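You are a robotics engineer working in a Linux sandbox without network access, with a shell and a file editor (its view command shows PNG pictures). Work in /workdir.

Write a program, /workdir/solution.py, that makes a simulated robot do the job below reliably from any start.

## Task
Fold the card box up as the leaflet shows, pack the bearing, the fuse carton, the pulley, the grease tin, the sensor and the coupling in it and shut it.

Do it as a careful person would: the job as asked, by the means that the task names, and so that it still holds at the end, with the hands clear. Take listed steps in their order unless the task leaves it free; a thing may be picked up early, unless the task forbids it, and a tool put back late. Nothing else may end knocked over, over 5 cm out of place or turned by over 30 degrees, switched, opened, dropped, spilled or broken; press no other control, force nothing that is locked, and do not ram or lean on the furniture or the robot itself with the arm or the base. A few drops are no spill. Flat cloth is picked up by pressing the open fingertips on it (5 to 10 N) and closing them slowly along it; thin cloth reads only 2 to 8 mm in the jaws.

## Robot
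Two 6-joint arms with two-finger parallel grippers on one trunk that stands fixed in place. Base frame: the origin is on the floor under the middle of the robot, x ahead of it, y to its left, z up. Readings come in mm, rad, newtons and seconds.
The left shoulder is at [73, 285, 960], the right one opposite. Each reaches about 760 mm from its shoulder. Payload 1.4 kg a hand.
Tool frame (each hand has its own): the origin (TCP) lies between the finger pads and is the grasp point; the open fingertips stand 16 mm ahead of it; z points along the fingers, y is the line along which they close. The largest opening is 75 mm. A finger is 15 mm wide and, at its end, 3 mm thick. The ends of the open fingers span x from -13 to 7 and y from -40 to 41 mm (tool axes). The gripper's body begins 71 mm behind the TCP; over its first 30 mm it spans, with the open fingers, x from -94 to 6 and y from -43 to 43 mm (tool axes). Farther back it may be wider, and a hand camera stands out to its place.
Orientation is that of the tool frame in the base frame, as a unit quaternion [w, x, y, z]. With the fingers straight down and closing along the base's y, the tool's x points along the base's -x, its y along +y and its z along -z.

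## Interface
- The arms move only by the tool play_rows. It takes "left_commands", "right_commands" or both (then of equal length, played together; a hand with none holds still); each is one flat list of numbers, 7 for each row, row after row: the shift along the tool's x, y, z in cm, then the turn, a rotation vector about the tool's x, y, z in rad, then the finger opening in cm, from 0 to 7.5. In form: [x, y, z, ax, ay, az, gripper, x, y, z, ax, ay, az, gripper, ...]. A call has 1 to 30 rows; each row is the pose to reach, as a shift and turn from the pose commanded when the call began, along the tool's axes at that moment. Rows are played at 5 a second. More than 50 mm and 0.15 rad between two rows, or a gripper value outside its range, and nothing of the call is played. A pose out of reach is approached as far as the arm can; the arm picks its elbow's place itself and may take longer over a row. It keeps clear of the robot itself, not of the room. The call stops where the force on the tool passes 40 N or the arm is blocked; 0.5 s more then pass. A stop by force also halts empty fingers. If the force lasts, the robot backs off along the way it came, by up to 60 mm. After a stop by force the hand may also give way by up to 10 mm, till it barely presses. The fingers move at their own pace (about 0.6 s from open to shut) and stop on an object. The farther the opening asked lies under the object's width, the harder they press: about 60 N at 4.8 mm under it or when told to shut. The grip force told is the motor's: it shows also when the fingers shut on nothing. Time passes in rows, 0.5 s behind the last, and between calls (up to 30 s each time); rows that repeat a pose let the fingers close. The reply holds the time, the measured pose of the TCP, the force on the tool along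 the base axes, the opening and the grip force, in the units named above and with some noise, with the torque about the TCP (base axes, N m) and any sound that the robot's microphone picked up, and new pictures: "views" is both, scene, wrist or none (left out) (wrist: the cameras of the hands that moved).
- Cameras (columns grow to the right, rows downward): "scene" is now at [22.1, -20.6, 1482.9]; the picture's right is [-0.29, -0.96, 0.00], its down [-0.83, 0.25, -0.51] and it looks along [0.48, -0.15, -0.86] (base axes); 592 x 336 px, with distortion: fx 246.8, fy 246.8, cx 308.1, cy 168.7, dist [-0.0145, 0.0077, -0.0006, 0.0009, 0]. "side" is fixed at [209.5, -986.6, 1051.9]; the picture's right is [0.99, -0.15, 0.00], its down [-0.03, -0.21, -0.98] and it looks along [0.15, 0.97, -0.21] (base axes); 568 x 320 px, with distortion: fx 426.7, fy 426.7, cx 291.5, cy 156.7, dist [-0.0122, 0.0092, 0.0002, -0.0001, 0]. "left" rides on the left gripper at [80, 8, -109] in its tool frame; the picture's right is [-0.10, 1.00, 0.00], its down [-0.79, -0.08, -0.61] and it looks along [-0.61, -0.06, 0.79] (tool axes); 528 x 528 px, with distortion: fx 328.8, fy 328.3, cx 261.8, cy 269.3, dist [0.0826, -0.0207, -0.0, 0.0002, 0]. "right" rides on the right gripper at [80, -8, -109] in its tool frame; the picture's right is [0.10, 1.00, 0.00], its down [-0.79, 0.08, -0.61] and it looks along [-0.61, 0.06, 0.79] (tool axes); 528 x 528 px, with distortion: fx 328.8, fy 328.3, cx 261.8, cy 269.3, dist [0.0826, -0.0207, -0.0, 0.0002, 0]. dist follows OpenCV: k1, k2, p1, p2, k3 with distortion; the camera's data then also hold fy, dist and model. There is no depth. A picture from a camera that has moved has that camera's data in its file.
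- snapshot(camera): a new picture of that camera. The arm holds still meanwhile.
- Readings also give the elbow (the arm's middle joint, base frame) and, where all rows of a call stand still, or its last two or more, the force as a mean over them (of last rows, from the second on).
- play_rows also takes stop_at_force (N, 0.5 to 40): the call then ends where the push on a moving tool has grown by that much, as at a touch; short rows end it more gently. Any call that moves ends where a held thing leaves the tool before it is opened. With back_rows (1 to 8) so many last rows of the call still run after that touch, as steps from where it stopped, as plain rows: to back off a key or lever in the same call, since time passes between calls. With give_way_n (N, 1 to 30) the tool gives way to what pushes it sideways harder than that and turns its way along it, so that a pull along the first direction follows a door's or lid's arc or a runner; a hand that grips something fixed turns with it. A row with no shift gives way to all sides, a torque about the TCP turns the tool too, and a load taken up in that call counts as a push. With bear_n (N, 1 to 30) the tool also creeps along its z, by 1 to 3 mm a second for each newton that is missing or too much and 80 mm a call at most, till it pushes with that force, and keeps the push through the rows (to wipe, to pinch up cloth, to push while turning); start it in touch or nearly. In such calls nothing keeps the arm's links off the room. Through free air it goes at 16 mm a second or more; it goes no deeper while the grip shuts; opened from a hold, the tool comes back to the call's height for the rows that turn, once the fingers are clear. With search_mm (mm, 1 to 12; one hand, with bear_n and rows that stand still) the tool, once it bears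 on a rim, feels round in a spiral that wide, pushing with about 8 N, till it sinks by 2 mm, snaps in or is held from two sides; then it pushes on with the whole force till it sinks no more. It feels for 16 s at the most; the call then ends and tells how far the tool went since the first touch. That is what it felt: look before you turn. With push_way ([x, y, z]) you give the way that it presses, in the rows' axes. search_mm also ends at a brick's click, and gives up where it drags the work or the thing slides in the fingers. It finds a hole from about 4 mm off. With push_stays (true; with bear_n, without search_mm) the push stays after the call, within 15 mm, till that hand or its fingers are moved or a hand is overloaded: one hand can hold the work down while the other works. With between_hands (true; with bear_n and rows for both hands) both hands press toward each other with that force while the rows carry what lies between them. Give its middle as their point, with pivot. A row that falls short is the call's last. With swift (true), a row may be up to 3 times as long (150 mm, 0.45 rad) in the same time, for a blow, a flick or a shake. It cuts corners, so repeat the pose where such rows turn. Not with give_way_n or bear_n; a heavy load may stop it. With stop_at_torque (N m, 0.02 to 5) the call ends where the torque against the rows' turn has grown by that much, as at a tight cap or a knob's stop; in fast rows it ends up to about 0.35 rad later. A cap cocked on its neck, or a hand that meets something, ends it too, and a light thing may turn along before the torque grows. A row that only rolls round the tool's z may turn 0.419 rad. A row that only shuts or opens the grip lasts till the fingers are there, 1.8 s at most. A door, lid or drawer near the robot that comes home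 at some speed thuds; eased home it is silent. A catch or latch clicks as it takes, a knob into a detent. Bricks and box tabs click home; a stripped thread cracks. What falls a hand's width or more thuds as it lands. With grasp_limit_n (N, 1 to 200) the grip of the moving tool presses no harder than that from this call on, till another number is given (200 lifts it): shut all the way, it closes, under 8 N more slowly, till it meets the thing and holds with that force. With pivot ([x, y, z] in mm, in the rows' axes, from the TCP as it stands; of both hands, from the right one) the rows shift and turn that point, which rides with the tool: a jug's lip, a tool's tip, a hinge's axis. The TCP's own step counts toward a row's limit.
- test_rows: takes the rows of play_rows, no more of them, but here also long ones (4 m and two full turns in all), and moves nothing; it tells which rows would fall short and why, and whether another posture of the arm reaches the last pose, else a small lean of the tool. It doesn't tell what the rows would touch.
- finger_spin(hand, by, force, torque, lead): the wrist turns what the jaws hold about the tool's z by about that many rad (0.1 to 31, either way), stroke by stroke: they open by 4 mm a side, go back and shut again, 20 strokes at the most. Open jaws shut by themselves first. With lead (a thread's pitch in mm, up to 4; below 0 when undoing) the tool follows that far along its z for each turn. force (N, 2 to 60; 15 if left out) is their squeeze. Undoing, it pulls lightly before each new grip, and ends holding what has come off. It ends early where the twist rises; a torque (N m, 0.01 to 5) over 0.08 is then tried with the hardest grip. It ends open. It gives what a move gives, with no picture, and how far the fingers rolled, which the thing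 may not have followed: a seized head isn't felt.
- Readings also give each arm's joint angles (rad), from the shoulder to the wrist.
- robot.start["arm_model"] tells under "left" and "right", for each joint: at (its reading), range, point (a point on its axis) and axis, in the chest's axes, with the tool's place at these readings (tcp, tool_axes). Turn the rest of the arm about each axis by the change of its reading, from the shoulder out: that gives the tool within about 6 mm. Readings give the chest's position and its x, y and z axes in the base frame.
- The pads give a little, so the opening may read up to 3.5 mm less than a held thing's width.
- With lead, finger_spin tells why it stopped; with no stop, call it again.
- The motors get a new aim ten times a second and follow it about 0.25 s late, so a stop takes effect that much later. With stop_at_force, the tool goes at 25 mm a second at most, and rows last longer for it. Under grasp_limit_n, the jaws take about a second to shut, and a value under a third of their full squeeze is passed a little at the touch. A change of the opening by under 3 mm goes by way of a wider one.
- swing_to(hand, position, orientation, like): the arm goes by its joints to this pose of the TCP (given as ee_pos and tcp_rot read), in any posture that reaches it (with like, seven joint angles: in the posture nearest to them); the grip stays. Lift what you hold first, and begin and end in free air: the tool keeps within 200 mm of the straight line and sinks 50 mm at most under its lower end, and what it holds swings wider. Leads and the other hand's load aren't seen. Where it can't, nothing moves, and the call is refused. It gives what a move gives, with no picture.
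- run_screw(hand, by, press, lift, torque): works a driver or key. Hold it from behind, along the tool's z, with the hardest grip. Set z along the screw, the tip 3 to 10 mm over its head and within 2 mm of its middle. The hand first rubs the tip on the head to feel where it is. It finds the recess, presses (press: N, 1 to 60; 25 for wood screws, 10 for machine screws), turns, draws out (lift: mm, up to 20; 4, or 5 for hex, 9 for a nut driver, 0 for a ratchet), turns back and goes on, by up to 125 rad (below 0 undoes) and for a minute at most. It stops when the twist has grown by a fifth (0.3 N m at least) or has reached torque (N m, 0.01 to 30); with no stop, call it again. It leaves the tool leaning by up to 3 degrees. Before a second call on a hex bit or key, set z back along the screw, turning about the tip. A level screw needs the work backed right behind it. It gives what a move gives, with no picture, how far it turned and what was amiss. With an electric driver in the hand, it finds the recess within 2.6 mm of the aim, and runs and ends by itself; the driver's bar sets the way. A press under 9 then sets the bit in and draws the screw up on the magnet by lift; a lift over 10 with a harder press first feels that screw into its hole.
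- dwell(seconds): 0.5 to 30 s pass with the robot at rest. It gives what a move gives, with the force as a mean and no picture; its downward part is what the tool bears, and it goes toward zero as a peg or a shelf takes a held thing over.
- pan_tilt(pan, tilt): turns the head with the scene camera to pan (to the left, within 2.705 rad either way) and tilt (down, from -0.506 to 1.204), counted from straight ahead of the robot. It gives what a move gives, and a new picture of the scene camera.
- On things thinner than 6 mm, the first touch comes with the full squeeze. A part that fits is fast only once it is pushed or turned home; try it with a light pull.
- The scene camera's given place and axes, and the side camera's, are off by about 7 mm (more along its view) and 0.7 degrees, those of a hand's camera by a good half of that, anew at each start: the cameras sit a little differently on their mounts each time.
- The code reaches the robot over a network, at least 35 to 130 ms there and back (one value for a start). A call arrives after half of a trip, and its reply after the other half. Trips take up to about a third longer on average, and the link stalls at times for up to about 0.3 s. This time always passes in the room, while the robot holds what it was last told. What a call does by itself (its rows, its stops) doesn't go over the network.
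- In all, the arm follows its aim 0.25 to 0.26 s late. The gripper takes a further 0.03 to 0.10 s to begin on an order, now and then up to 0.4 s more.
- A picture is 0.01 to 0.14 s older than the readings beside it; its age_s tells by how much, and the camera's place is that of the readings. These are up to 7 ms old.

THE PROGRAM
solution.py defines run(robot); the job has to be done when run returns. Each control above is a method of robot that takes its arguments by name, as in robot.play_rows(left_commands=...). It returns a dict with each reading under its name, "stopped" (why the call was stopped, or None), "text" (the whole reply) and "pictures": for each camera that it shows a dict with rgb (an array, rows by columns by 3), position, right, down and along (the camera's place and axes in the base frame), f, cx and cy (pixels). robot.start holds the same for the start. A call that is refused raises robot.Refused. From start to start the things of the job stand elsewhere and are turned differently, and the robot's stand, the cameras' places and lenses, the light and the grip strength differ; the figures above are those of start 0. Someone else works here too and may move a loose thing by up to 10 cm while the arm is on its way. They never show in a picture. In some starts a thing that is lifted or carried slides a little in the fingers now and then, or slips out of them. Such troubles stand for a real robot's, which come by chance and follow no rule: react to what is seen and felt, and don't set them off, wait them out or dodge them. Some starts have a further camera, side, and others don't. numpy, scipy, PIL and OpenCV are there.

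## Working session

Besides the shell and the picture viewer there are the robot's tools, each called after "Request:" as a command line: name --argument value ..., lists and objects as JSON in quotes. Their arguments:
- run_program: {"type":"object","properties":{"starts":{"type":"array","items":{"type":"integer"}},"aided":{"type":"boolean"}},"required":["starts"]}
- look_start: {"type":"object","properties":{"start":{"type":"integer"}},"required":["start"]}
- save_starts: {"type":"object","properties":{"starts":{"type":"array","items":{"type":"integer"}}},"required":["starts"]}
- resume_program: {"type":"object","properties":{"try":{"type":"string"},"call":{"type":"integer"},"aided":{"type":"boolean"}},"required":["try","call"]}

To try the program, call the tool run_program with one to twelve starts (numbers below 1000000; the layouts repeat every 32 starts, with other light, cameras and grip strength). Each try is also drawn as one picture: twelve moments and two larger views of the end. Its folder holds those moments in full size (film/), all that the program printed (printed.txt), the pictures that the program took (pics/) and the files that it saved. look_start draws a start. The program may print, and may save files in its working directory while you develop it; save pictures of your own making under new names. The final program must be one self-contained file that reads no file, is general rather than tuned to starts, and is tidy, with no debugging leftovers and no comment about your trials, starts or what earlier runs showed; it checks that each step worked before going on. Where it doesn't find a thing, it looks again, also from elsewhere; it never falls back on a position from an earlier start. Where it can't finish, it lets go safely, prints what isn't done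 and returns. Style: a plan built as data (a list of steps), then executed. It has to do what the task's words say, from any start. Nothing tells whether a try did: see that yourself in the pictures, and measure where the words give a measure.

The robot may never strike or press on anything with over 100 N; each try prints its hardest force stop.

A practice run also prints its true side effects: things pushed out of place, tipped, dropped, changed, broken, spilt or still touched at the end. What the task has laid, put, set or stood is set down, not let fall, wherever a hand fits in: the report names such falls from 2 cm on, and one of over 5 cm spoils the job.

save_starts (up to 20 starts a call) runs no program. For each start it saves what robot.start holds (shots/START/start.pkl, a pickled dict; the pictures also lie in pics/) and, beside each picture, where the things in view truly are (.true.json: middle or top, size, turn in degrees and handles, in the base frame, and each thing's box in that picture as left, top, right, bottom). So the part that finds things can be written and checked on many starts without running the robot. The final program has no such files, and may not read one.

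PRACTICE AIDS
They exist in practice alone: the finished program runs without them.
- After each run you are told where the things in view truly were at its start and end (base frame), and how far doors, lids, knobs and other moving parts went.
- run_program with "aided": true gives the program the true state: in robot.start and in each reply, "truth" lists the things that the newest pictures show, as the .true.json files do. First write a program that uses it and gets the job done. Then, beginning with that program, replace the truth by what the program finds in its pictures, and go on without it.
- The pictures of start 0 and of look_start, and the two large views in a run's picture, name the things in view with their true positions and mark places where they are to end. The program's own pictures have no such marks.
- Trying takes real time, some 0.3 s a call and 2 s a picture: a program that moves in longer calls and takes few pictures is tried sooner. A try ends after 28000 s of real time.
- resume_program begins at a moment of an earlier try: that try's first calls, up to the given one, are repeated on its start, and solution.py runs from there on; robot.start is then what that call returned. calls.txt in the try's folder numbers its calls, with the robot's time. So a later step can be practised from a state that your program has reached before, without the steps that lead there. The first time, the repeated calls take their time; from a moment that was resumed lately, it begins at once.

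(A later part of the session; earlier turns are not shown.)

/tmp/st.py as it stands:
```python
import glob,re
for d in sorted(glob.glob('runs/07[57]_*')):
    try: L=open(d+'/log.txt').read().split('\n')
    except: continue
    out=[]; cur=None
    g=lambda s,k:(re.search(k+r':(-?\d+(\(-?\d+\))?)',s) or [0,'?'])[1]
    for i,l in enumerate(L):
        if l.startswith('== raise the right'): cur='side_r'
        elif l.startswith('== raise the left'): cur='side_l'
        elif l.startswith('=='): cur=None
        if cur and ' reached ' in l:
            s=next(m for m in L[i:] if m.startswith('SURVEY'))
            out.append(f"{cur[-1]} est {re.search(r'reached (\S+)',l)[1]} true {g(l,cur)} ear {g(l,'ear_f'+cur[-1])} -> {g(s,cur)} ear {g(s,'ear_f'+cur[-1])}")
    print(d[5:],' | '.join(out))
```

```bash
cd /workdir; python3 /tmp/st.py >/dev/null; sed -i 's/07\[57\]_/078_/' /tmp/st.py; python3 /tmp/st.py; for s in 59 47 48; do echo; awk '/== fold the front left ear/{p=1} p&&/== crease the front/{exit} p' runs/078_start$s/log.txt | grep -v "settle\|glance\|station" | sed 's/ear_.r:[-0-9()]* //g; s/side_r:[-0-9()]* //g; s/; the commanded.*//; s/ lying.*//; s/ cpu [0-9]*//' | cut -c1-190 | head -12; done
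```

```text
078_start44 r est 147.8 true 148 ear -35 -> 88(88) ear -17(-17) | l est 159.0 true 159 ear -72 -> 93(94) ear -38(-39)
078_start47 r est 152.7 true 154 ear -54 -> 90(91) ear -27(-28) | l est 157.7 true 159 ear -72 -> 92(94) ear 3(-40)
078_start48 r est 142.7 true 146 ear -27 -> 85(87) ear -12(-12) | l est 157.1 true 159 ear -72 -> 93(94) ear -39(-40)
078_start54 r est 153.1 true 154 ear -55 -> 90(91) ear -26(-28) | l est 145.9 true 147 ear -28 -> 86(87) ear -13(-13)
078_start56 r est 143.7 true 144 ear -22 -> 84(86) ear -9(-9) | l est 156.4 true 157 ear -66 -> 91(92) ear -33(-33)
078_start57 r est 154.1 true 153 ear -52 -> 90(91) ear -26(-26) | l est 145.5 true 146 ear -26 -> 86(87) ear -11(-12)
078_start59 r est 149.5 true 149 ear -37 -> 86(88) ear -18(-18) | l est 156.0 true 158 ear -70 -> 92(94) ear 0(-39)
078_start60 r est 149.0 true 150 ear -41 -> 88(89) ear -19(-20) | l est 152.2 true 152 ear -49 -> 89(90) ear -24(-24)
078_start61 r est 152.5 true 54 ear ? -> 52(52) ear ? | r est 155.5 true 156 ear -64 -> 91(93) ear -32(-33) | l est 155.6 true 159 ear -72 -> 93(94) ear -40(-40)
078_start62 r est 147.8 true 147 ear -28 -> 87(87) ear -13(-13) | l est 146.9 true 148 ear -35 -> 87(88) ear -17(-17)
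078_start63 r est 149.9 true 68 ear ? -> 58(58) ear ? | r est 149.6 true 68 ear ? -> 61(62) ear ? | r est 152.9 true 156 ear -62 -> 91(92) ear -32(-32) | l est 139.7 true 145 ear -24 -> 85(86) ear -11(-10)
078_start74 r est 153.1 true 59 ear ? -> 55(56) ear ? | r est 150.0 true 59 ear ? -> 51(52) ear ? | r est 150.8 true 41 ear ? -> 44(46) ear ? | r est 150.2 true 59 ear ? -> 49(51) ear ? | r est 149.4 true 151 ear -47 -> 90(90) ear -25(-24) | l est 143.1 true 145 ear -25 -> 85(86) ear -10(-11)

== fold the front left ear in
> 249 left p [-111 -100 82] z [11 -13 -98] x [-76 63 -17] hold [36 22 4] [-31 -6 -95] [75 -62 -21] -12
  262 twisted at [-82 -46 36] err [-8 -4 4] felt [0 1 -3] w 19.7 hold [0 -3 -3] ear_fl:-14 side_l:123 box [387 88 741 -91 0]
SURVEY 273 t 651 [390 85 -91] [ 3.2 -3.2 -0. ] side_l:93(94) ear_fl:76(-14) ear_bl:-38(-38)
== fold the back left ear in
> 273 left p [-110 101 82] z [4 19 -98] x [-41 -89 -19] hold [36 -22 5] [-43 36 -83] [0 -92 -40] -12
  283 twisted at [-76 42 29] err [-2 -1 -2] felt [-1 -1 1] w 13.0 hold [1 -5 -3] ear_bl:145 side_l:84 box [387 88 741 -90 0]
SURVEY 294 t 714 [387 86 -89] [ 2.2 -3.4 -0.4] side_l:86(88) ear_fl:-15(-14) ear_bl:86(86) inner:3(0)

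== fold the front left ear in
> 253 left p [-113 -100 82] z [6 8 -99] x [-67 74 2] hold [36 22 5] [-56 -11 -82] [70 -58 -41] -12
  262 twisted at [-86 -92 47] err [-13 -49 16] felt [-2 6 -11] w 11.9 hold [4 1 -2] ear_fl:20 side_l:82 box [403 76 741 -94 0]
SURVEY 273 t 651 [407 78 -95] [ 4.1  2.4 -0.5] side_l:94(95) ear_fl:3(4) ear_bl:-39(-40)
== fold the front left ear in
> 273 left p [-84 -109 81] z [-6 0 -100] x [-67 74 4] hold [36 22 5] [-56 -12 -82] [72 -56 -41] -12
  286 twisted at [-74 -40 34] err [-1 2 2] felt [-1 0 -1] w 12.6 hold [4 1 -2] ear_fl:143 side_l:88 box [404 77 741 -95 0]
SURVEY 297 t 717 [407 79 -95] [ 3.4  2.  -0.2] side_l:87(88) ear_fl:86(85) ear_bl:-38(-40)
== fold the back left ear in
> 297 left p [-118 101 80] z [10 20 -97] x [-19 -96 -22] hold [36 -22 5] [-44 34 -83] [4 -92 -40] -12
  306 twisted at [-77 43 30] err [-4 0 -2] felt [-1 -1 0] w 19.2 hold [3 -3 -3] ear_bl:136 side_l:81 box [404 77 741 -95 0]
SURVEY 317 t 784 [410 80 -94] [ 6.8  0.9 -0.5] side_l:81(82) ear_fl:86(85) ear_bl:81(81) front:-4(0)

== fold the front left ear in
> 204 left p [-90 0 86] z [-4 0 -100] x [0 -100 0]
  207 pinched at [-91 -1 28] err [0 -1 -3] felt [0 0 2] w 2.0 side_l:93 ear_bl:-39 ear_fl:-39 box [368 80 741 -76 0]
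  208 slid at [-82 36 31] err [1 -2 -2] felt [0 0 1] w 2.0 side_l:92 ear_bl:-39 ear_fl:-39 box [384 78 743 -91 1]
## fold the front left ear in: the box had to be slid to a better place
SURVEY 218 t 498 [395 81 -91] [11.   3.   0.1] side_l:92(92) ear_fl:-40(-39) ear_bl:-39(-39)
== fold the front left ear in
> 218 left p [-112 -101 82] z [20 -7 -98] x [-64 74 -19] hold [36 22 5] [-46 7 -89] [70 -59 -41] -12
  228 twisted at [-83 -50 31] err [-9 -7 0] felt [0 2 -1] w 12.5 hold [-1 -3 -1] ear_fl:-17 side_l:128 box [384 77 741 -91 0]
SURVEY 239 t 566 [396 78 -91] [11.5  2.3  0.2] side_l:93(94) ear_fl:-13(-13) ear_bl:-37(-39)
== fold the front left ear in
> 239 left p [-95 -108 81] z [9 -15 -98] x [-66 73 -17] hold [36 22 4] [-31 -5 -95] [74 -64 -21] -12
```

```bash
cd /workdir; awk '/== crease the front/{p=1} p' runs/078_start62/log.txt | grep -v "settle\|glance" | sed 's/ear_..:[-0-9()]* //g; s/side_.:[-0-9()]* //g; s/; the commanded.*//; s/ lying.*//; s/ cpu [0-9]*//; s/ box .*//' | cut -c1-170 | head -48
```

```text
== crease the front wall
  station [427 60 -93]0.3 1 0.1s
> 250 left p [-94 -42 84] z [15 0 -99] x [0 -100 0]
  255 pinched at [-92 -45 21] err [3 -3 1] felt [-1 0 3] w 2.1
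  256 tipping at [-87 -57 29] err [3 -8 0] felt [-1 0 -3] w 2.2 front:15
  258 tipped at [-87 -77 37] err [4 -13 0] felt [-1 3 -6] w 2.1 front:38 top:2
SURVEY 267 t 639 [419 57 -94] [ 2.6  2.4 -0.3] front:18(18)
== raise the front wall
  station [419 57 -94]2.9 [434 87 -79]3.1 [449 87 -102]2.7 [434 42 -79]3.0 [449 87 -94]2.8 5 33.2s
> 267 left p [-15 -158 63] z [62 11 -78] x [-79 9 -61] hold [54 0 4] [-31 -5 -95] [74 -64 -21] -20
  281 around at [-18 -86 56] err [-3 0 -10] felt [-2 0 5] w 13.9 hold [1 -4 -5] inner:3 top:4 front:72
  282 grasp at [-17 -85 56] err [-2 -1 -10] felt [-2 0 6] w 2.2 hold [1 -4 -5] inner:2 top:4 front:79
  283 curl at [-16 -72 58] err [-1 6 1] felt [1 2 0] w 2.2 hold [1 -4 -6] inner:3 top:8 front:91
  284 curl at [-18 -98 51] err [-3 -7 -3] felt [0 -1 -1] w 2.2 hold [1 -1 -5] inner:7 top:47 front:58
  285 curl at [-17 -116 32] err [-2 -8 -10] felt [-1 -2 -1] w 2.2 hold [1 -2 -5] inner:7 top:82 front:28
  286 curl at [-18 -121 11] err [-3 -2 -14] felt [-2 -1 -1] w 2.2 hold [1 -1 -5] inner:7 top:112 front:3
  287 curl at [-18 -120 7] err [-3 2 -4] felt [0 0 -5] w 2.2 hold [2 -1 -5] inner:8 top:117
  289 curl at [-17 -118 25] err [-2 -5 -12] felt [-1 1 3] w 2.2 hold [2 -2 -5] inner:4 top:93 front:20
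  290 curl at [-17 -93 84] err [-2 -1 -15] felt [-1 0 4] w 26.1 hold [1 -2 -5] top:69 front:24
SURVEY 300 t 737 [420 57 -94] [ 3.7  1.7 -0.4] front:23(24) top:45(69) inner:32(1)
== raise the front wall
  station [420 57 -94]3.0 [435 87 -79]3.1 [450 87 -102]3.1 [435 42 -79]2.9 [450 87 -94]3.0 5 33.9s
> 300 right p [15 -133 103] z [-62 11 -78] x [79 9 -61] hold [0 22 4] [38 -22 -90] [-50 -87 0] -20
  317 around at [12 -71 56] err [-3 15 10] felt [-2 1 -3] w 14.1 hold [1 1 -2] front:24 top:69
  318 grasp at [11 -67 57] err [-4 17 11] felt [-2 1 -3] w 0.0 hold [1 1 -2] front:24 top:69
  319 curl at [11 -61 65] err [-4 18 9] felt [-1 0 -1] w 0.0 hold [1 1 -2] front:24 top:69
  320 curl at [19 -103 55] err [4 -12 2] felt [-1 0 -1] w 0.0 hold [1 2 -2] top:69 front:24
  321 curl at [26 -125 35] err [11 -17 -7] felt [-1 -1 -2] w 0.0 hold [1 2 -2] top:65 front:17
  322 curl at [31 -129 12] err [16 -10 -13] felt [-1 -1 -2] w 0.0 hold [1 2 -2] top:61 front:2
  323 curl at [26 -127 5] err [11 -5 -6] felt [-1 0 -4] w 0.0 hold [1 2 -2] top:59
  325 curl at [13 -111 41] err [-2 1 4] felt [-1 0 0] w 0.0 hold [1 2 -2] top:59 front:12
  326 curl at [15 -90 102] err [0 2 2] felt [-1 0 -1] w 26.2 hold [1 2 -2] top:59
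SURVEY 336 t 837 [420 57 -94] [ 5.2  2.2 -0.4] front:12(12) top:55(59)
== raise the front wall
  station [420 57 -94]3.4 [435 87 -79]3.6 [450 87 -102]3.1 [435 42 -79]3.5 [450 87 -94]3.3 5 26.3s
> 336 left p [-15 -140 96] z [62 11 -78] x [-79 9 -61] hold [54 0 4] [-31 -5 -95] [74 -64 -21] -20
  350 around at [-16 -75 56] err [-1 11 3] felt [-1 -1 3] w 14.1 hold [-1 -4 -4] front:23 top:69
  351 grasp at [-16 -70 56] err [-1 14 2] felt [-1 -1 4] w 0.0 hold [-1 -4 -4] front:23 top:69
  352 curl at [-15 -65 52] err [0 13 -5] felt [-1 0 5] w 0.0 hold [0 -4 -4] front:23 top:69
  353 curl at [-22 -108 45] err [-7 -17 -8] felt [0 1 3] w 0.0 hold [0 -2 -4] top:69 front:23
  354 curl at [-24 -127 30] err [-9 -18 -12] felt [-1 0 2] w 0.0 hold [0 -2 -4] top:61 front:10
  355 curl at [-26 -132 13] err [-11 -13 -12] felt [-1 0 0] w 0.0 hold [-1 -2 -4] top:37
  356 curl at [-23 -132 6] err [-8 -10 -4] felt [0 1 -4] w 0.0 hold [-1 -2 -4] top:5
  358 curl at [-18 -116 32] err [-3 -4 -5] felt [-1 1 3] w 0.0 hold [0 -3 -4] top:22 front:12
  359 curl at [-16 -92 89] err [-1 -1 -10] felt [-1 1 4] w 26.2 hold [0 -3 -4] front:12 top:22
SURVEY 369 t 934 [418 58 -94] [ 2.7  3.8 -0.3] front:12(12) top:19(22)
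== raise the front wall
  station [418 58 -94]3.6 [433 88 -79]3.7 [448 88 -102]3.5 [448 88 -94]3.5 [433 43 -79]3.6 5 31.9s
```

```bash
cd /workdir; wc -l src/*.py; cat src/i_fold.py
```

```text
   169 src/a_math.py
   109 src/b_box.py
    62 src/c_shape.py
   392 src/d_see.py
   133 src/e_things.py
   104 src/f_move.py
   257 src/g_cell.py
   262 src/h_look.py
   800 src/i_fold.py
   219 src/j_pack.py
    99 src/k_plan.py
  2606 total


# ---------------------------------------------------------------------------------------------
# Folding. Every fold is one hand's stroke while the other hand holds the base down. A stroke is
# laid out for many tool orientations side by side, and the best one that the arms can make is taken.
# ---------------------------------------------------------------------------------------------
FLEX = .55          # mm that the fingertips give for each newton, unseen by the motors
MOMENT = 1.2        # N mm that it takes to fold a crease, for each mm of its length
CREASE_LENGTH = {'side': 146, 'ear': 43, 'front': 186, 'top': 179, 'inner': 179, 'back': 184, 'lid': 176, 'wing': 132, 'tuck': 165}
NO_FORCE = np.zeros(3)
FRONT = ['front', 'top', 'inner', 'ear_fl', 'ear_fr']
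Stroke = namedtuple('Stroke', 'cost ways touching hold held', defaults=(None, None))
Stroke.__doc__ = """Candidates side by side, the panels they may touch, the other hand's kind of hold, and for how many waypoints it lasts."""
Holds = namedtuple('Holds', 'cost way balls told touching toll')
FINGER_ENDS = fingers(0)[fingers(0)[:, 2] > 12] - [*TIP, 0]


def moment(fold):
    return MOMENT * CREASE_LENGTH[fold.split('_')[0]]


def leaning(toward, lean, camera):
    """Tool axes with the wrist leaning that many degrees toward a level direction."""
    return aim(-(unit(toward) * col(sin(lean)) + EZ * col(cos(lean))), camera)


def finger_balls(p, R, grip):
    return placed(fingers(grip) - [*TIP, 0], p, R)


def extent(R, direction):
    """How far the shut fingertips reach from their middle in a direction."""
    return (apply(inv(R), direction) @ FINGER_ENDS[:, :3].T + FINGER_ENDS[:, 3]).max(-1)


def overlap(balls, panel, angles):
    """How far spheres that lie over a panel reach past its outer face."""
    R, t = panel_poses(angles)[panel]
    local, radius, (low, high) = (balls[..., :3] - t) @ R, balls[..., 3:], BOUNDS[NAMES.index(panel)]
    over = ((local[..., :2] > low[:2] - radius / 2) & (local[..., :2] < high[:2] + radius / 2)).all(-1)
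    return np.where(over, local[..., 2] + radius[..., 0], -50).max(-1)


def pinching(hold):
    """Whether a hold pinches a wall, rather than pressing on the base."""
    return bool((abs(hold.p[..., 2] - 30) < 15).all())


class Slid(Trouble):
    """The box was slid in place of a step, which is to be begun anew."""


class Edge:
    """Waypoints for an open gripper that straddles a panel's free edge, with its outer pad on that edge."""

    def __init__(self, fold, angles, radius, places, stiffness):
        self.fold, self.crease, self.radius = fold, Crease(fold, angles), radius
        self.place, self.flip, self.tilt = grid(places, (1, -1), (0, -10, 10, -20, 20, -30, 30, -38, 38))
        self.cost = np.square(self.tilt / stiffness) + abs(self.place - places[0]) / 100

    def axes(self, lean):
        return leaning(self.crease.out, lean, col(self.flip) * self.crease.along) @ ry(self.tilt)

    def pad(self, tip, lean, opening, force, folds, pace=9.):
        """The waypoint that puts the outer pad's tip at a point."""
        return Way(tip + opening / 2 * self.crease.way(180 - lean), self.axes(lean), opening, force, folds, pace)

    def way(self, angle, beyond, height, force, pace=8., lean=8):
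        tip = self.crease.at(angle, self.radius, self.place) + beyond * self.crease.out
        tip[:, 2] = np.maximum(tip[:, 2] + height - CARD / 2, 0) + 5 * abs(sin(self.tilt))
        return self.pad(tip, lean, 48., force, {self.fold: angle}, pace)

    def lift(self, start, end, squeeze, sink):
        """The stroke from one angle to another; the pad's tip goes more and more beneath the edge."""
        return [self.way(angle, 0, -max(sink, np.clip(angle / 3 - 8, 0, 13)), np.interp(angle, (0, 9, 40, 80), (.3, 2, 2, 0)) * EZ
                         - np.interp(angle, (29, 60), (squeeze, 1.25 * moment(self.fold) / self.radius)) * self.crease.out, 8 + angle / 8)
                for angle in start + (end - start) * np.linspace(0, 1, 4 + int(min(end, 50) / 6)) ** 1.5]


class Folder:
    def __init__(self, cell, lookout):
        self.cell, self.world, self.lookout = cell, cell.world, lookout
        self.homes = []                             # distances ahead and turns of the box that suit the present step
        self.holder, self.holding = None, None      # the hand that holds the base, and its waypoint
        self.hand, self.choice = None, None         # the hand that works, and which candidate it follows
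        self.tried = []                             # the hands and tool axes with which the present step was tried
        self.buckled = 0                            # signs that the front flap gives at its inner crease, not at its outer one
        self.pressed = False                        # whether the shut lid has been pressed home

    def presses(self, weight, hand):
        """Ways for a hand's shut fingers to press the base down, and what each costs."""
        arm = self.cell.arms[hand]
        Rb, tb = self.world.box()
        outward = (tb - arm.kin.foot) @ Rb
        x, y, tilt, lean, roll = grid((-54, -36, -18, 0, 18, 36, 54), (-44, -22, 0, 22, 44), (-10, 0, 12, 24, 34),
                                      (-26, -14, 0, 14, 26), (-90, -45, 0, 45, 90))
        R = about(EZ, np.arctan2(outward[1], outward[0])) @ ry(-tilt) @ rx(lean) @ rz(roll) @ DOWN
        p, cost = vec(x, y, CARD + extent(R, -EZ)), np.hypot(x, y) / 250 + abs(tilt - 6) / 50 + abs(lean) / 50 + abs(roll) / 400
        if hand == self.holder and not pinching(self.holding):
            p[0], R[0], cost[0] = self.holding.p, self.holding.R, -.3
        return *self.bearable(hand, cost, Way(p, R, 0., -weight * EZ), .78), ['base']

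    def bearable(self, hand, cost, press, most):
        """Presses with their force cut to a share of what the arm can exert there, and the cost of that."""
        arm, q = self.cell.arms[hand], self.cell.joints(hand, press)
        share = np.minimum(1, most * LAG / arm.lag(q, arm.bend(q, press.force @ self.world.box()[0].T)))
        return cost + 2 * (1 - share), press._replace(force=press.force * col(share))

    def pinches(self, walls, hand=None, height=30, places=(0, -25, 25, -45, 45), upright=False):
        """Ways to pinch one of the walls from above, as it stands or once it is set upright, and what each costs."""
        angles = {**self.world.angles(), **(dict(side_r=93, side_l=93) if upright else {})}
        wall, place, flip, tilt = grid(range(len(walls)), places, (1, -1), (0, -15, 15, -28, 28, -40, 40, -50, 50))
        middle, along, up = (np.array(part)[wall.astype(int)] for part in zip(*[
            (crease.at(angles[name], height, 0) + 3.4 * EY * (name == 'front'), crease.along, crease.way(angles[name]))
            for name in walls for crease in [Crease(name, angles)]]))
        pinch = Way(middle + col(place) * along, aim(-up, col(flip) * along) @ ry(tilt), 0., -5 * EZ + 0 * up)
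        return np.square(tilt / 30) + abs(place - places[0]) / 150 + (walls[0] == 'front') * wall / 5, pinch, [*walls, *FRONT]

    def corners(self, hand):
        """Ways to lay the sloping backs of the shut fingers across a front corner, with the wrist leaning out of the lid's way."""
        side, lean, swing, roll = grid((1, -1), (32, 39, 46), (25, 45, 65), range(0, 360, 20))
        out = vec(side * cos(swing), -sin(swing), 0)
        R = leaning(out, lean, -apply(rz(roll), out))
        ends = placed(FINGER_ENDS, 0 * out, R)
        lowest = ends[..., 2] - ends[..., 3]
        weight = np.exp(lowest.min(-1, keepdims=True) - lowest)
        touch = (col(weight) * ends[..., :3]).sum(1) / col(weight.sum(1))
        p = vec(side * 86 - touch[:, 0], -71 - touch[:, 1], 52.2 - lowest.min(-1)) - 1.5 * out * col(np.maximum(cos(roll), 0))
        cost = abs(swing - 45) / 80 + abs(lean - 39) / 40 + np.minimum(1 - cos(roll), 1)
        return *self.bearable(hand, cost, Way(p, R, 0., vec(-1.5 * side, 2.5, -13)), .76), [*FRONT, 'side_r', 'side_l', 'wing_r', 'wing_l', 'tuck']

    def holds(self, hand, kind, ways):
        """The holds of a kind that a hand can reach and keep during a stroke, best first."""
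        cell, (cost, hold, touching) = self.cell, kind(hand)
        q, push, strain = cell.solve(hand, [hold, self.braced(hold, max(ways, key=lambda way: np.hypot(*way.force[:2])))])
        good = np.flatnonzero(np.isfinite(strain))
        good = good[np.argsort(cost[good])]
        balls = cell.arms[hand].body(q[0, good], 30 * pinching(hold))
        return Holds(cost[good], pick(hold, good), balls, np.stack([q[0], *(q[0] + push)], 1)[good], touching, np.full(len(good), np.nan))

    def fitting(self, hand, holds, some, ways):
        """Those of some holds that keep clear of the room, and of the card as a stroke folds it; a near miss takes a toll."""
        new = some[np.isnan(holds.toll[some])]
        if len(new):
            least = 9 if holds.way.p[0, 2] < 45 else 2
            room = np.where((self.cell.room(holds.balls[new]) > 8) & (plate_gap(body(self.world.kin[hand], holds.told[new], 0)).min(1) > 10), 99., 0)
            for folds in {str(way.folds): way.folds for way in ways}.values():
                keep = room > least
                room[keep] = np.minimum(room[keep], self.cell.card_room(holds.balls[new[keep]], folds, holds.touching))
            holds.toll[new] = np.where(room > least, np.maximum(least + 14 - room, 0) / 20, np.inf)
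        return some[np.isfinite(holds.toll[some])]

    @staticmethod
    def steady(hold, ways):
        """Whether the base stays flat on the table under the held and the working force."""
        weight = -hold.force[..., 2:]
        centres = [(weight * hold.p[..., :2] - way.force[2] * way.p[:2] + way.force[:2] * way.p[2]) / (weight - way.force[2]) for way in ways]
        return (np.abs(centres) < (82, 68)).all((0, -1)) | (hold.p[..., 2] > 20)

    @staticmethod
    def braced(hold, way):
        """The hold, leaning against the working hand's push."""
        return hold._replace(force=hold.force - .65 * way.force * [1, 1, 0])

    def workable(self, hand, cost, ways, touching):
        """The best few candidates of a stroke that this hand can make."""
        q, push, strain = self.cell.solve(hand, ways)
        cost = cost + strain + .3 * (hand == self.holder)
        for tried, R in self.tried:
            cost = cost + .5 * (tried == hand) * (dot(ways[0].R, R).sum(-1) > 2.99)
        order, found = np.argsort(cost)[:np.isfinite(cost).sum()], []
        while len(order) and len(found) < 14:
            some, order = order[:30], order[30:]
            found += list(some[self.cell.clear(hand, ways, q[:, some], push[:, some], touching)])
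        return [(cost[i], hand, i, q[:, i], push[:, i]) for i in found]

    def choose(self, stroke):
        """The price, hand and candidate with which a stroke is best made, and the other hand's hold if it needs one."""
        (cost, ways, touching, kind, held), arms, holds, best = stroke, self.cell.arms, {}, (np.inf,)
        options = sorted((option for hand in HANDS for option in self.workable(hand, cost, ways, touching)), key=lambda o: o[0])
        if options and not kind:
            return *options[0][:3], None
        for price, hand, i, q, push in options:
            other, these = OTHER[hand], [pick(way, i) for way in ways[:held]]
            if price + .25 > best[0]:
                break
            if other not in holds:
                holds[other] = self.holds(other, kind, these)
            choices = holds[other]
            swept = thinned(np.array([arms[hand].body(a, way.grip) for a, way in zip(q, these)]))
            commanded = thinned(np.array([body(arms[hand].kin, a, way.grip) for a, way in zip(q + push, these)]))
            left = np.flatnonzero(~np.isinf(choices.toll) & self.steady(choices.way, these))
            left = left[gap(choices.balls[left][:, [-20, -17, -14, -13, -11, -10]], swept[swept[:, 3] > 14]) > 12]
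            while len(left) and price + choices.cost[left[0]] < best[0]:
                some, left = left[:50], left[50:]
                some = some[gap(choices.balls[some, -40:], swept) > 12]
                some = self.fitting(other, choices, some, these)
                room = gap(choices.balls[some], swept)
                total = np.where(room > 12, price + choices.cost[some] + choices.toll[some] + np.maximum(30 - room, 0) / 30, np.inf)
                total[gap(body(arms[other].kin, choices.told[some, -1], 0), commanded) < 9] = np.inf
                if len(some) and total.min() < best[0]:
                    best = total.min(), hand, i, pick(choices.way, some[total.argmin()])
        return best

    def hold(self, hand, way):
        """Press the base down with one hand's shut fingers."""
        cell = self.cell
        if hand == self.holder and np.allclose(way.p, self.holding.p) and np.allclose(way.R, self.holding.R):
            if way.force[2] != self.holding.force[2]:
                cell.move({hand: [way]})
        else:
            self.let_go()
            above = way._replace(p=way.p + (-55 * way.R[:, 2] if pinching(way) else 25 * EZ), grip=(30. + way.grip / 2) * pinching(way), force=NO_FORCE)
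            if gap(cell.arms[OTHER[hand]].body(), cell.arms[hand].body(cell.joints(hand, way), 0)) < 50:
                cell.park(OTHER[hand])
            cell.reach(hand, above)
            cell.settle(hand)
            self.lookout.glance(hand)
            if pinching(way):
                cell.move({hand: [above._replace(p=way.p, pace=12), *[way._replace(force=NO_FORCE)] * 3, way]})
            else:
                cell.move({hand: [above._replace(p=way.p + 7 * EZ, pace=10)]})
                cell.settle(hand)
                cell.move({hand: [above._replace(p=way.p, pace=3), way._replace(force=-2 * EZ), way]})
        self.holder, self.holding = hand, way

    def let_go(self):
        if self.holder:
            hand, way, self.holder = self.holder, self.holding._replace(force=NO_FORCE), None
            free, out = way._replace(grip=24. * pinching(way), pace=13), -55 * way.R[:, 2] if way.p[2] > 15 else 30 * EZ
            self.cell.move({hand: [way, free, free._replace(p=way.p + out / 8, force=EZ), free._replace(p=way.p + out)]})

    def withdraw(self):
        """Open both hands and bring them clear of whatever they touch; a part that one of them holds is set down first."""
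        cell = self.cell
        for hand in sorted(HANDS, key=lambda hand: hand == self.holder):
            arm, (p, R) = cell.arms[hand], cell.at(hand)
            if hand == cell.load and arm.width > 12:
                with suppress(Trouble):
                    cell.move({hand: [Way(vec(*p[:2], 8), R, arm.grip, pace=5)]}, stop_at_force=12)
< truncated lines 254-554 >
...ock = [squeezing(-8, 24, 24.), squeezing(-22, 14, 24.), squeezing(0, 10, 24.), squeezing(0, 10, 24., 65)._replace(force=NO_FORCE, pace=15)]
        self.begin(Stroke(edge.cost, [above, *rise, *over, *rock], FRONT, self.on_base(18)))
        for way in (*rise, *over, rock[0]):
            go(way)
        self.cell.heard = ''
        for lean in (-8, -14, -20, -26, 0, -14, -22):
            self.work(squeezing(lean, 14, 3., down=4))
            self.note(f"rock {lean}", rock[0])
            if 'click' in self.cell.heard:
                break
        self.buckled = 0 if 'click' in self.cell.heard else 2
        opened = max(24, self.cell.arms[self.hand].width + 10)
        self.work(*(way._replace(force=NO_FORCE, grip=opened) for way in (squeezing(lean, 14, opened), *rock[2:])))
        self.world.assume(**ROLLED if 'click' in self.cell.heard else dict(front=55, top=70, inner=30))

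    def raise_back(self, tip=13):
        """Tip the box by its front wall, pinch a wing with the other hand, and carry the lid up round the back crease."""
        crease, pivot = Crease('back', self.world.angles()), vec(0, -78, 0)
        side, slope, swing, flip = grid((1, -1), (30, 38, 22), (0, 15, 30, 45), (1, -1))
        out = vec(side * cos(slope), 0, sin(slope))
        R = aim(-out * col(cos(swing)) - EY * col(sin(swing)), col(flip) * EY)
        p = vec(side * 88, 198, CARD / 2) + 15 * out

        def way(angle, share):
            Q = rx(angle)
            return Way(crease.origin + (p - crease.origin) @ Q.T, Q @ R, 0., share * moment('back') / 49 * crease.way(angle + 90), {'back': angle}, 14)

        def tipped(way):
            return way._replace(p=pivot + (way.p - pivot) @ rx(tip).T, R=rx(tip) @ way.R)

        entry = [tipped(Way(p + vec(side * beyond, 0, height), R, grip, NO_FORCE, {'back': 24}, 12))
                 for beyond, height, grip in ((45, 35, 50.), (45, -12, 50.), (0, -12, 50.), (0, -4, 0.), (0, -4, 0.))]
        arc = [way(*row) for row in ((26, .4), (42, .6), (58, .8), (74, .9), (88, 1.2))]
        back = [way(70, .4), way(53, 0)]
        leave = [back[-1]._replace(p=back[-1].p - beyond * back[-1].R[..., 2], grip=30.) for beyond in (0, 60)]
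        self.begin(Stroke(abs(slope - 30) / 30 + abs(swing - 15) / 60, [*entry[:3], *arc, *leave], carried_by('back'), partial(self.pinches, ['front'])))
        self.cell.move({self.holder: [tipped(self.holding)._replace(force=-2 * EZ)]})
        self.cell.move({self.hand: [pick(way, self.choice) for way in entry]})
        self.note('pinched', entry[-1])
        self.work(*arc[:3])
        self.note('rising', arc[2])
        self.work(*arc[3:])
        self.cell.wait(8)
        self.note('risen', arc[-1])
        self.work(*back, *leave)
        self.world.assume(back=40, lid=0)

    def twist(self, ear, end=148, radius=36):
        """Fold an ear: the fingers fork its top edge and the wrist turns it round its crease.

        The wrist cannot roll all the way with the ear; for the rest the fork is opened wider."""
        angles, side = self.world.angles(), PANELS[ear][0]
        start, settled, place = angles[ear], .59 * end, 121 if side == 'side_r' else -121
        flip, tilt, lean = grid((1, -1), (0, -12, 12, -24, 24), (0, -7, 7))

        def layout(first, lag):
            def way(angle, play=1.5, lift=0., wall=88., push=0., pace=12.):
                crease, facing = Crease(ear, {**angles, side: wall}), np.clip(angle, first, end - lag)
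                up = crease.along * np.sign(crease.along[2])
                R = aim(-up, col(flip) * crease.way(facing)) @ rx(lean) @ ry(tilt)
                return Way(crease.at(angle, radius, place) + lift * up, R, CARD + play + 26 * abs(sin(facing - angle)),
                           push * crease.way(angle + 90), {side: wall, ear: angle}, pace)

            entry = [way(start, 26, 50, angles[side], pace=15), way(start, 26, 0, angles[side])]
            arc = [way(a, push=moment(ear) / radius) for a in ((first + max(start, 0)) / 2, *np.linspace(max(first, start), end - lag, 6), end)]
            back = [way(a) for a in np.linspace(end - 18, settled, 3)]
            return entry + arc, back, [way(settled, 16), way(settled, 16, 50, pace=15)]

        layouts = [layout(*lags) for lags in ((24, 18), (42, 18), (12, 36), (50, 36))]
        arc, back, leave = layouts[self.begin(*(Stroke(np.square(tilt / 30) + abs(lean) / 14, arc + leave, [ear], self.on_base(12)) for arc, _, leave in layouts))]
        self.work(*arc)
        self.cell.wait(8)
        self.note('twisted', arc[-1])
        self.work(*back, *leave)
        self.world.assume(**{ear: settled})

    def wring(self, fold, end=161, radius=31, place=235):
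        """Fold a wing of the raised lid: the fingers pinch it from above and the wrist turns it round its crease."""
        angles = self.world.angles()
        crease, start, settled = Crease(fold, angles), angles[fold], .59 * end
        tilt, ahead = grid((20, 12, 4, 28), (20, 32, 44))

        def way(angle, grip, lead=0., lift=0., pace=12.):
            R = aim(-crease.along, -crease.way(angle + lead)) @ ry(tilt)
            return Way(crease.at(angle, radius, place + lift), R, grip, NO_FORCE, {fold: np.max(angle), 'tuck': -45 * (np.max(angle) > 125)}, pace)

        first = max(start, 44)
        lead = np.maximum(ahead - start, 0)
        entry = [way(start, 48., lead, 55, 15), way(start, 48., lead)]
        grasp = [way(start + lead / 2, 22., lead / 2), way(start + lead, 0.)]
        arc = [way(angle, 0.) for angle in np.linspace(first + 10, end, 7)]
        back = [way(angle, 0.) for angle in np.linspace(end - 18, settled, 3)]
        leave = [way(settled, 20.), way(settled, 20., 0, 55, 15)]
        self.begin(Stroke(abs(tilt - 20) / 30 + ahead / 100, [*entry, *arc, *leave], [fold, 'lid', 'tuck'], self.on_base(16)))
        self.work(*entry, *grasp)
        self.note('pinched', grasp[-1])
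        self.work(*arc[:3])
        self.note('wringing', arc[2])
        self.work(*arc[3:])
        self.cell.wait(8)
        self.note('wrung', arc[-1])
        self.work(*back, *leave)
        self.world.assume(**{fold: settled})

    def bend_tuck(self, end=118):
        """Pinch the tuck and turn it forward; the lid is lowered meanwhile, which spares the wrist."""
        angles = self.world.angles()
        place, flip, tilt = grid((0, -20, 20), (1, -1), (0, -15, 15, -30, 30))
        slope = angles['back'] + angles['lid']

        def way(tuck, grip, lowered=0., ahead=0., lift=0., pace=12.):
            folds = {'back': angles['back'] - lowered * .55, 'lid': angles['lid'] - lowered * .45, 'tuck': tuck}
            crease = Crease('tuck', {**angles, **folds})
            R = aim(-crease.way(tuck + ahead), col(flip) * EX) @ ry(tilt)
            return Way(crease.at(tuck, 14 + lift + 5 * abs(sin(tilt)), place), R, grip, NO_FORCE, folds, pace)

        start, lowered, settled = angles['tuck'], max(slope - 28, 0), .59 * end
        ahead = max(30 - start, 0)
        entry = [way(start, 60., 0, ahead, 70, 15), way(start, 60., 0, ahead)]
        grasp = [way(start + ahead / 2, 25., 0, ahead / 2), way(start + ahead, 0.)]
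        arc = [way(start + ahead + t * (end - start - ahead), 0., t * lowered) for t in np.linspace(0, 1, 6)]
        back = [way(settled + 20, 0., lowered / 2), way(settled, 0., -8)]
        leave = [way(settled, 26.), way(settled, 26., 0, 0, 60, 15)]
        self.begin(Stroke(np.square(tilt / 30) + abs(place) / 100, [*entry, *arc, *back, *leave], ['tuck', 'lid'], self.on_base(14)))
        self.work(*entry, *grasp, grasp[-1])
        self.note('pinched', grasp[-1])
        self.work(*arc)
        self.cell.wait(6)
        self.note('bent', arc[-1])
        self.work(*back, *leave)
        self.world.assume(tuck=settled)

    def shut(self, squeeze=112):
        """Straddle the lid's edge: one finger pushes the lid over, the other bends the tuck in behind the front wall."""
        angles = self.world.angles()
        place, flip, tilt, swing = grid((0, -20, 20), (1, -1), (0, -12, 12, -24, 24, -34, 34), (0, -20, 20))

        def way(rear, lean, grip, force, folds, pace=12.):
            """The waypoint with the rear pad's tip at a point, and the wrist leaning toward the front."""
            p = rear - grip / 2 * vec(0, cos(lean), sin(lean)) + vec(place, 0, 4 * abs(sin(tilt)))
            return Way(p, rx(lean) @ rz(swing) @ aim(-EZ, col(flip) * EX) @ ry(tilt), grip, force, folds, pace)

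        def hooked(back, lid, force):
            folds = {'back': back, 'lid': lid}
            crease = Crease('lid', folds)
            rear = crease.at(lid, 144.3, 0) + vec(0, 2, -30) if back + lid < 115 else crease.at(lid, 118, 0) - CARD / 2 * crease.way(lid + 90)
            return way(rear, 0, 75., -force * EY, folds)

        def on_lid(lid, radius):
            crease = Crease('lid', {'back': 90})
            return crease.at(lid, radius, 0) - CARD / 2 * crease.way(lid + 90), crease.way(lid + 90)

        def pressing(lid, lean, force, off=0., pace=10.):
            rear, ahead = on_lid(lid, np.interp(lid, (20, 56, 80, 86), (112, 102, 102, 112)))
            return way(rear - off * ahead, lean, 75., force * ahead, {'back': 90, 'lid': lid}, pace)

        def guiding(lid, tuck, lean, force):
            folds = {'back': 90, 'lid': lid, 'tuck': tuck}
            (rear, ahead), crease = on_lid(lid, 102), Crease('tuck', folds)
            face = -crease.way(tuck + 90)
            grip = ((crease.origin - rear) @ face + CARD / 2) / (vec(0, -cos(lean), -sin(lean)) @ face)
            return way(rear, lean, grip, force * ahead + (tuck - angles['tuck']) / 12 * EY, folds, 6.)

        start, bent = angles['back'], angles['lid']
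        first = hooked(start, bent, 0)
        entry = [first._replace(p=first.p + vec(0, 18 * (start + bent < 115), height), pace=15) for height in (85, 4)]
        rise = [hooked(start + t * (90 - start), bent + t * 8 * (bent < 25), 1.3 * t) for t in np.linspace(0, 1, 5)]
        over = [pressing(lid, lean, 1.8) for lid, lean in ((22, 0), (34, 0), (46, 3), (56, 7)) if lid > min(bent + 8, 50)]
        guide = [pressing(64, 10, 1.8), guiding(64, 92, 10, 1.8), guiding(64, squeeze, 10, 1.8), guiding(72, squeeze, 14, 1.8), guiding(78, squeeze - 4, 16, 2)]
        down = [pressing(80, -8, 2, 0, 6), pressing(86, -7, 4, 0, 5), pressing(91, -6, 5, 0, 5)]
        leave = [pressing(90, -6, 0), pressing(90, -6, 0, 15, 6), pressing(90, -6, 0, 60)]
        held = [*entry, *rise, *over, *guide]
        self.begin(Stroke(np.square(tilt / 30) + abs(place) / 100 + abs(swing) / 30, [*held, *down, *leave], ['lid', 'tuck', *FRONT], self.corners, len(held)))
        self.work(*entry, *rise)
        self.note('risen', rise[-1])
        self.work(*over)
        self.level(over[-1])
        self.note('over', over[-1])
        if np.linalg.norm(self.error(over[-1])) > 18:
            raise Trouble('the lid does not come over')
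        for w in guide:
            self.work(w)
            self.note('guide', w)
        self.let_go()
        for w in down:
            self.work(w)
            self.note('down', w)
        self.cell.wait(8)
        self.note('pressed', down[-1])
        self.work(*leave)
        self.note('leave', leave[-1])
        self.world.assume(back=88, lid=91, tuck=88, wing_r=90, wing_l=90, ear_br=90, ear_bl=90)

    def press_lid(self):
        """Press the shut lid home near the middle of its front edge."""
        tilt, roll = grid((0, -12, 12, -24, 24), range(0, 360, 30))
        R = rz(roll) @ DOWN @ ry(tilt)
        touch = Way(vec(0, -48, 52.2 + extent(R, -EZ)), R, 0., pace=4)
        above, press = touch._replace(p=touch.p + 55 * EZ, pace=12), touch._replace(force=-7 * EZ)
        self.begin(Stroke(abs(tilt) / 30, [above, press], ['lid', 'tuck', *FRONT]))
        self.work(above._replace(p=touch.p + 16 * EZ), touch, press)
        self.cell.wait(8)
        self.note('home', press)
        self.work(touch, touch._replace(p=touch.p + 10 * EZ), above)
        self.pressed = True

    def carry(self, poses, walls):
        """Slide the box over the table through poses (x, y, turn), holding it by a wall."""
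        Rb, tb = self.world.box()
        (cost, pinch, touching), (_, upright, _) = (self.pinches(walls, upright=upright) for upright in (False, True))
        pinch = pinch._replace(force=NO_FORCE)
        slide = []
        for *place, yaw in poses:
            Q, t = Rb.T @ rz(yaw), (vec(*place, tb[2]) - tb) @ Rb
            slide.append(Way(upright.p @ Q.T + t + EZ, Q @ upright.R, 0., NO_FORCE, None, 16))
        entry = [pinch._replace(p=pinch.p + height * EZ, grip=30., pace=12) for height in (55, 0)]
        for count in range(len(slide), 0, -max(len(slide) // 5, 1)):
            leave = [slide[count - 1]._replace(p=slide[count - 1].p + height * EZ, grip=30.) for height in (0, 55)]
            price, *chosen = self.choose(Stroke(cost, [*entry, *slide[:count], *leave], touching))
            if np.isfinite(price):
                break
        else:
            raise NoWay('no hand can slide the box')
        self.engage(*chosen, entry[0])
        self.work(*entry, pinch, pinch)
        self.note('pinched', pinch)
        self.work(*slide[:count], slide[count - 1])
        self.note('slid', slide[count - 1])
        self.work(*leave)
        self.world.pose = poses[count - 1]

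    def straighten(self, side):
        """Set a side upright that has sagged outward."""
        self.carry([self.world.pose], [side])
        self.world.assume(**{side: 85})

    def drag(self, poses):
        """Slide the box over the table through poses (x, y, turn), with the open fingertips pressed on its base."""
        Rb, tb = self.world.box()
        x, y, tilt, roll = grid((0, -25, 25), (0, -25, 25), (0, -15, 15, -30, 30), range(0, 360, 20))
        R = rz(roll) @ DOWN @ ry(tilt)
        press = Way(vec(x, y, CARD + extent(R, -EZ)), R, 66., -13 * EZ, pace=3)
        slide, last = [], np.zeros(3)
        for *place, yaw in poses:
            Q, t = Rb.T @ rz(yaw), (vec(*place, tb[2]) - tb) @ Rb
            slide.append(Way(press.p @ Q.T + t, Q @ R, 66., press.force + 4.8 * (t - last) / (np.linalg.norm(t - last) + 1), None, 14))
            last = t
        above = press._replace(p=press.p + 60 * EZ, force=NO_FORCE, pace=15)
        free = slide[-1]._replace(force=NO_FORCE)
        price, *chosen = self.choose(Stroke(np.hypot(x, y) / 100 + abs(tilt) / 60, [above, press, *slide], ['base']))
        if not np.isfinite(price):
            raise NoWay('no hand can slide the blank')
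        self.engage(*chosen, above)
        self.work(above._replace(p=press.p + 6 * EZ), press._replace(force=NO_FORCE), press._replace(force=-2 * EZ), press, *slide, free._replace(force=press.force))
        self.note('slid', free)
        self.work(free, free._replace(p=free.p + 4 * EZ, force=EZ), free._replace(p=free.p + 60 * EZ))
        self.world.pose = poses[-1]

    def note(self, *what):
        pass
```

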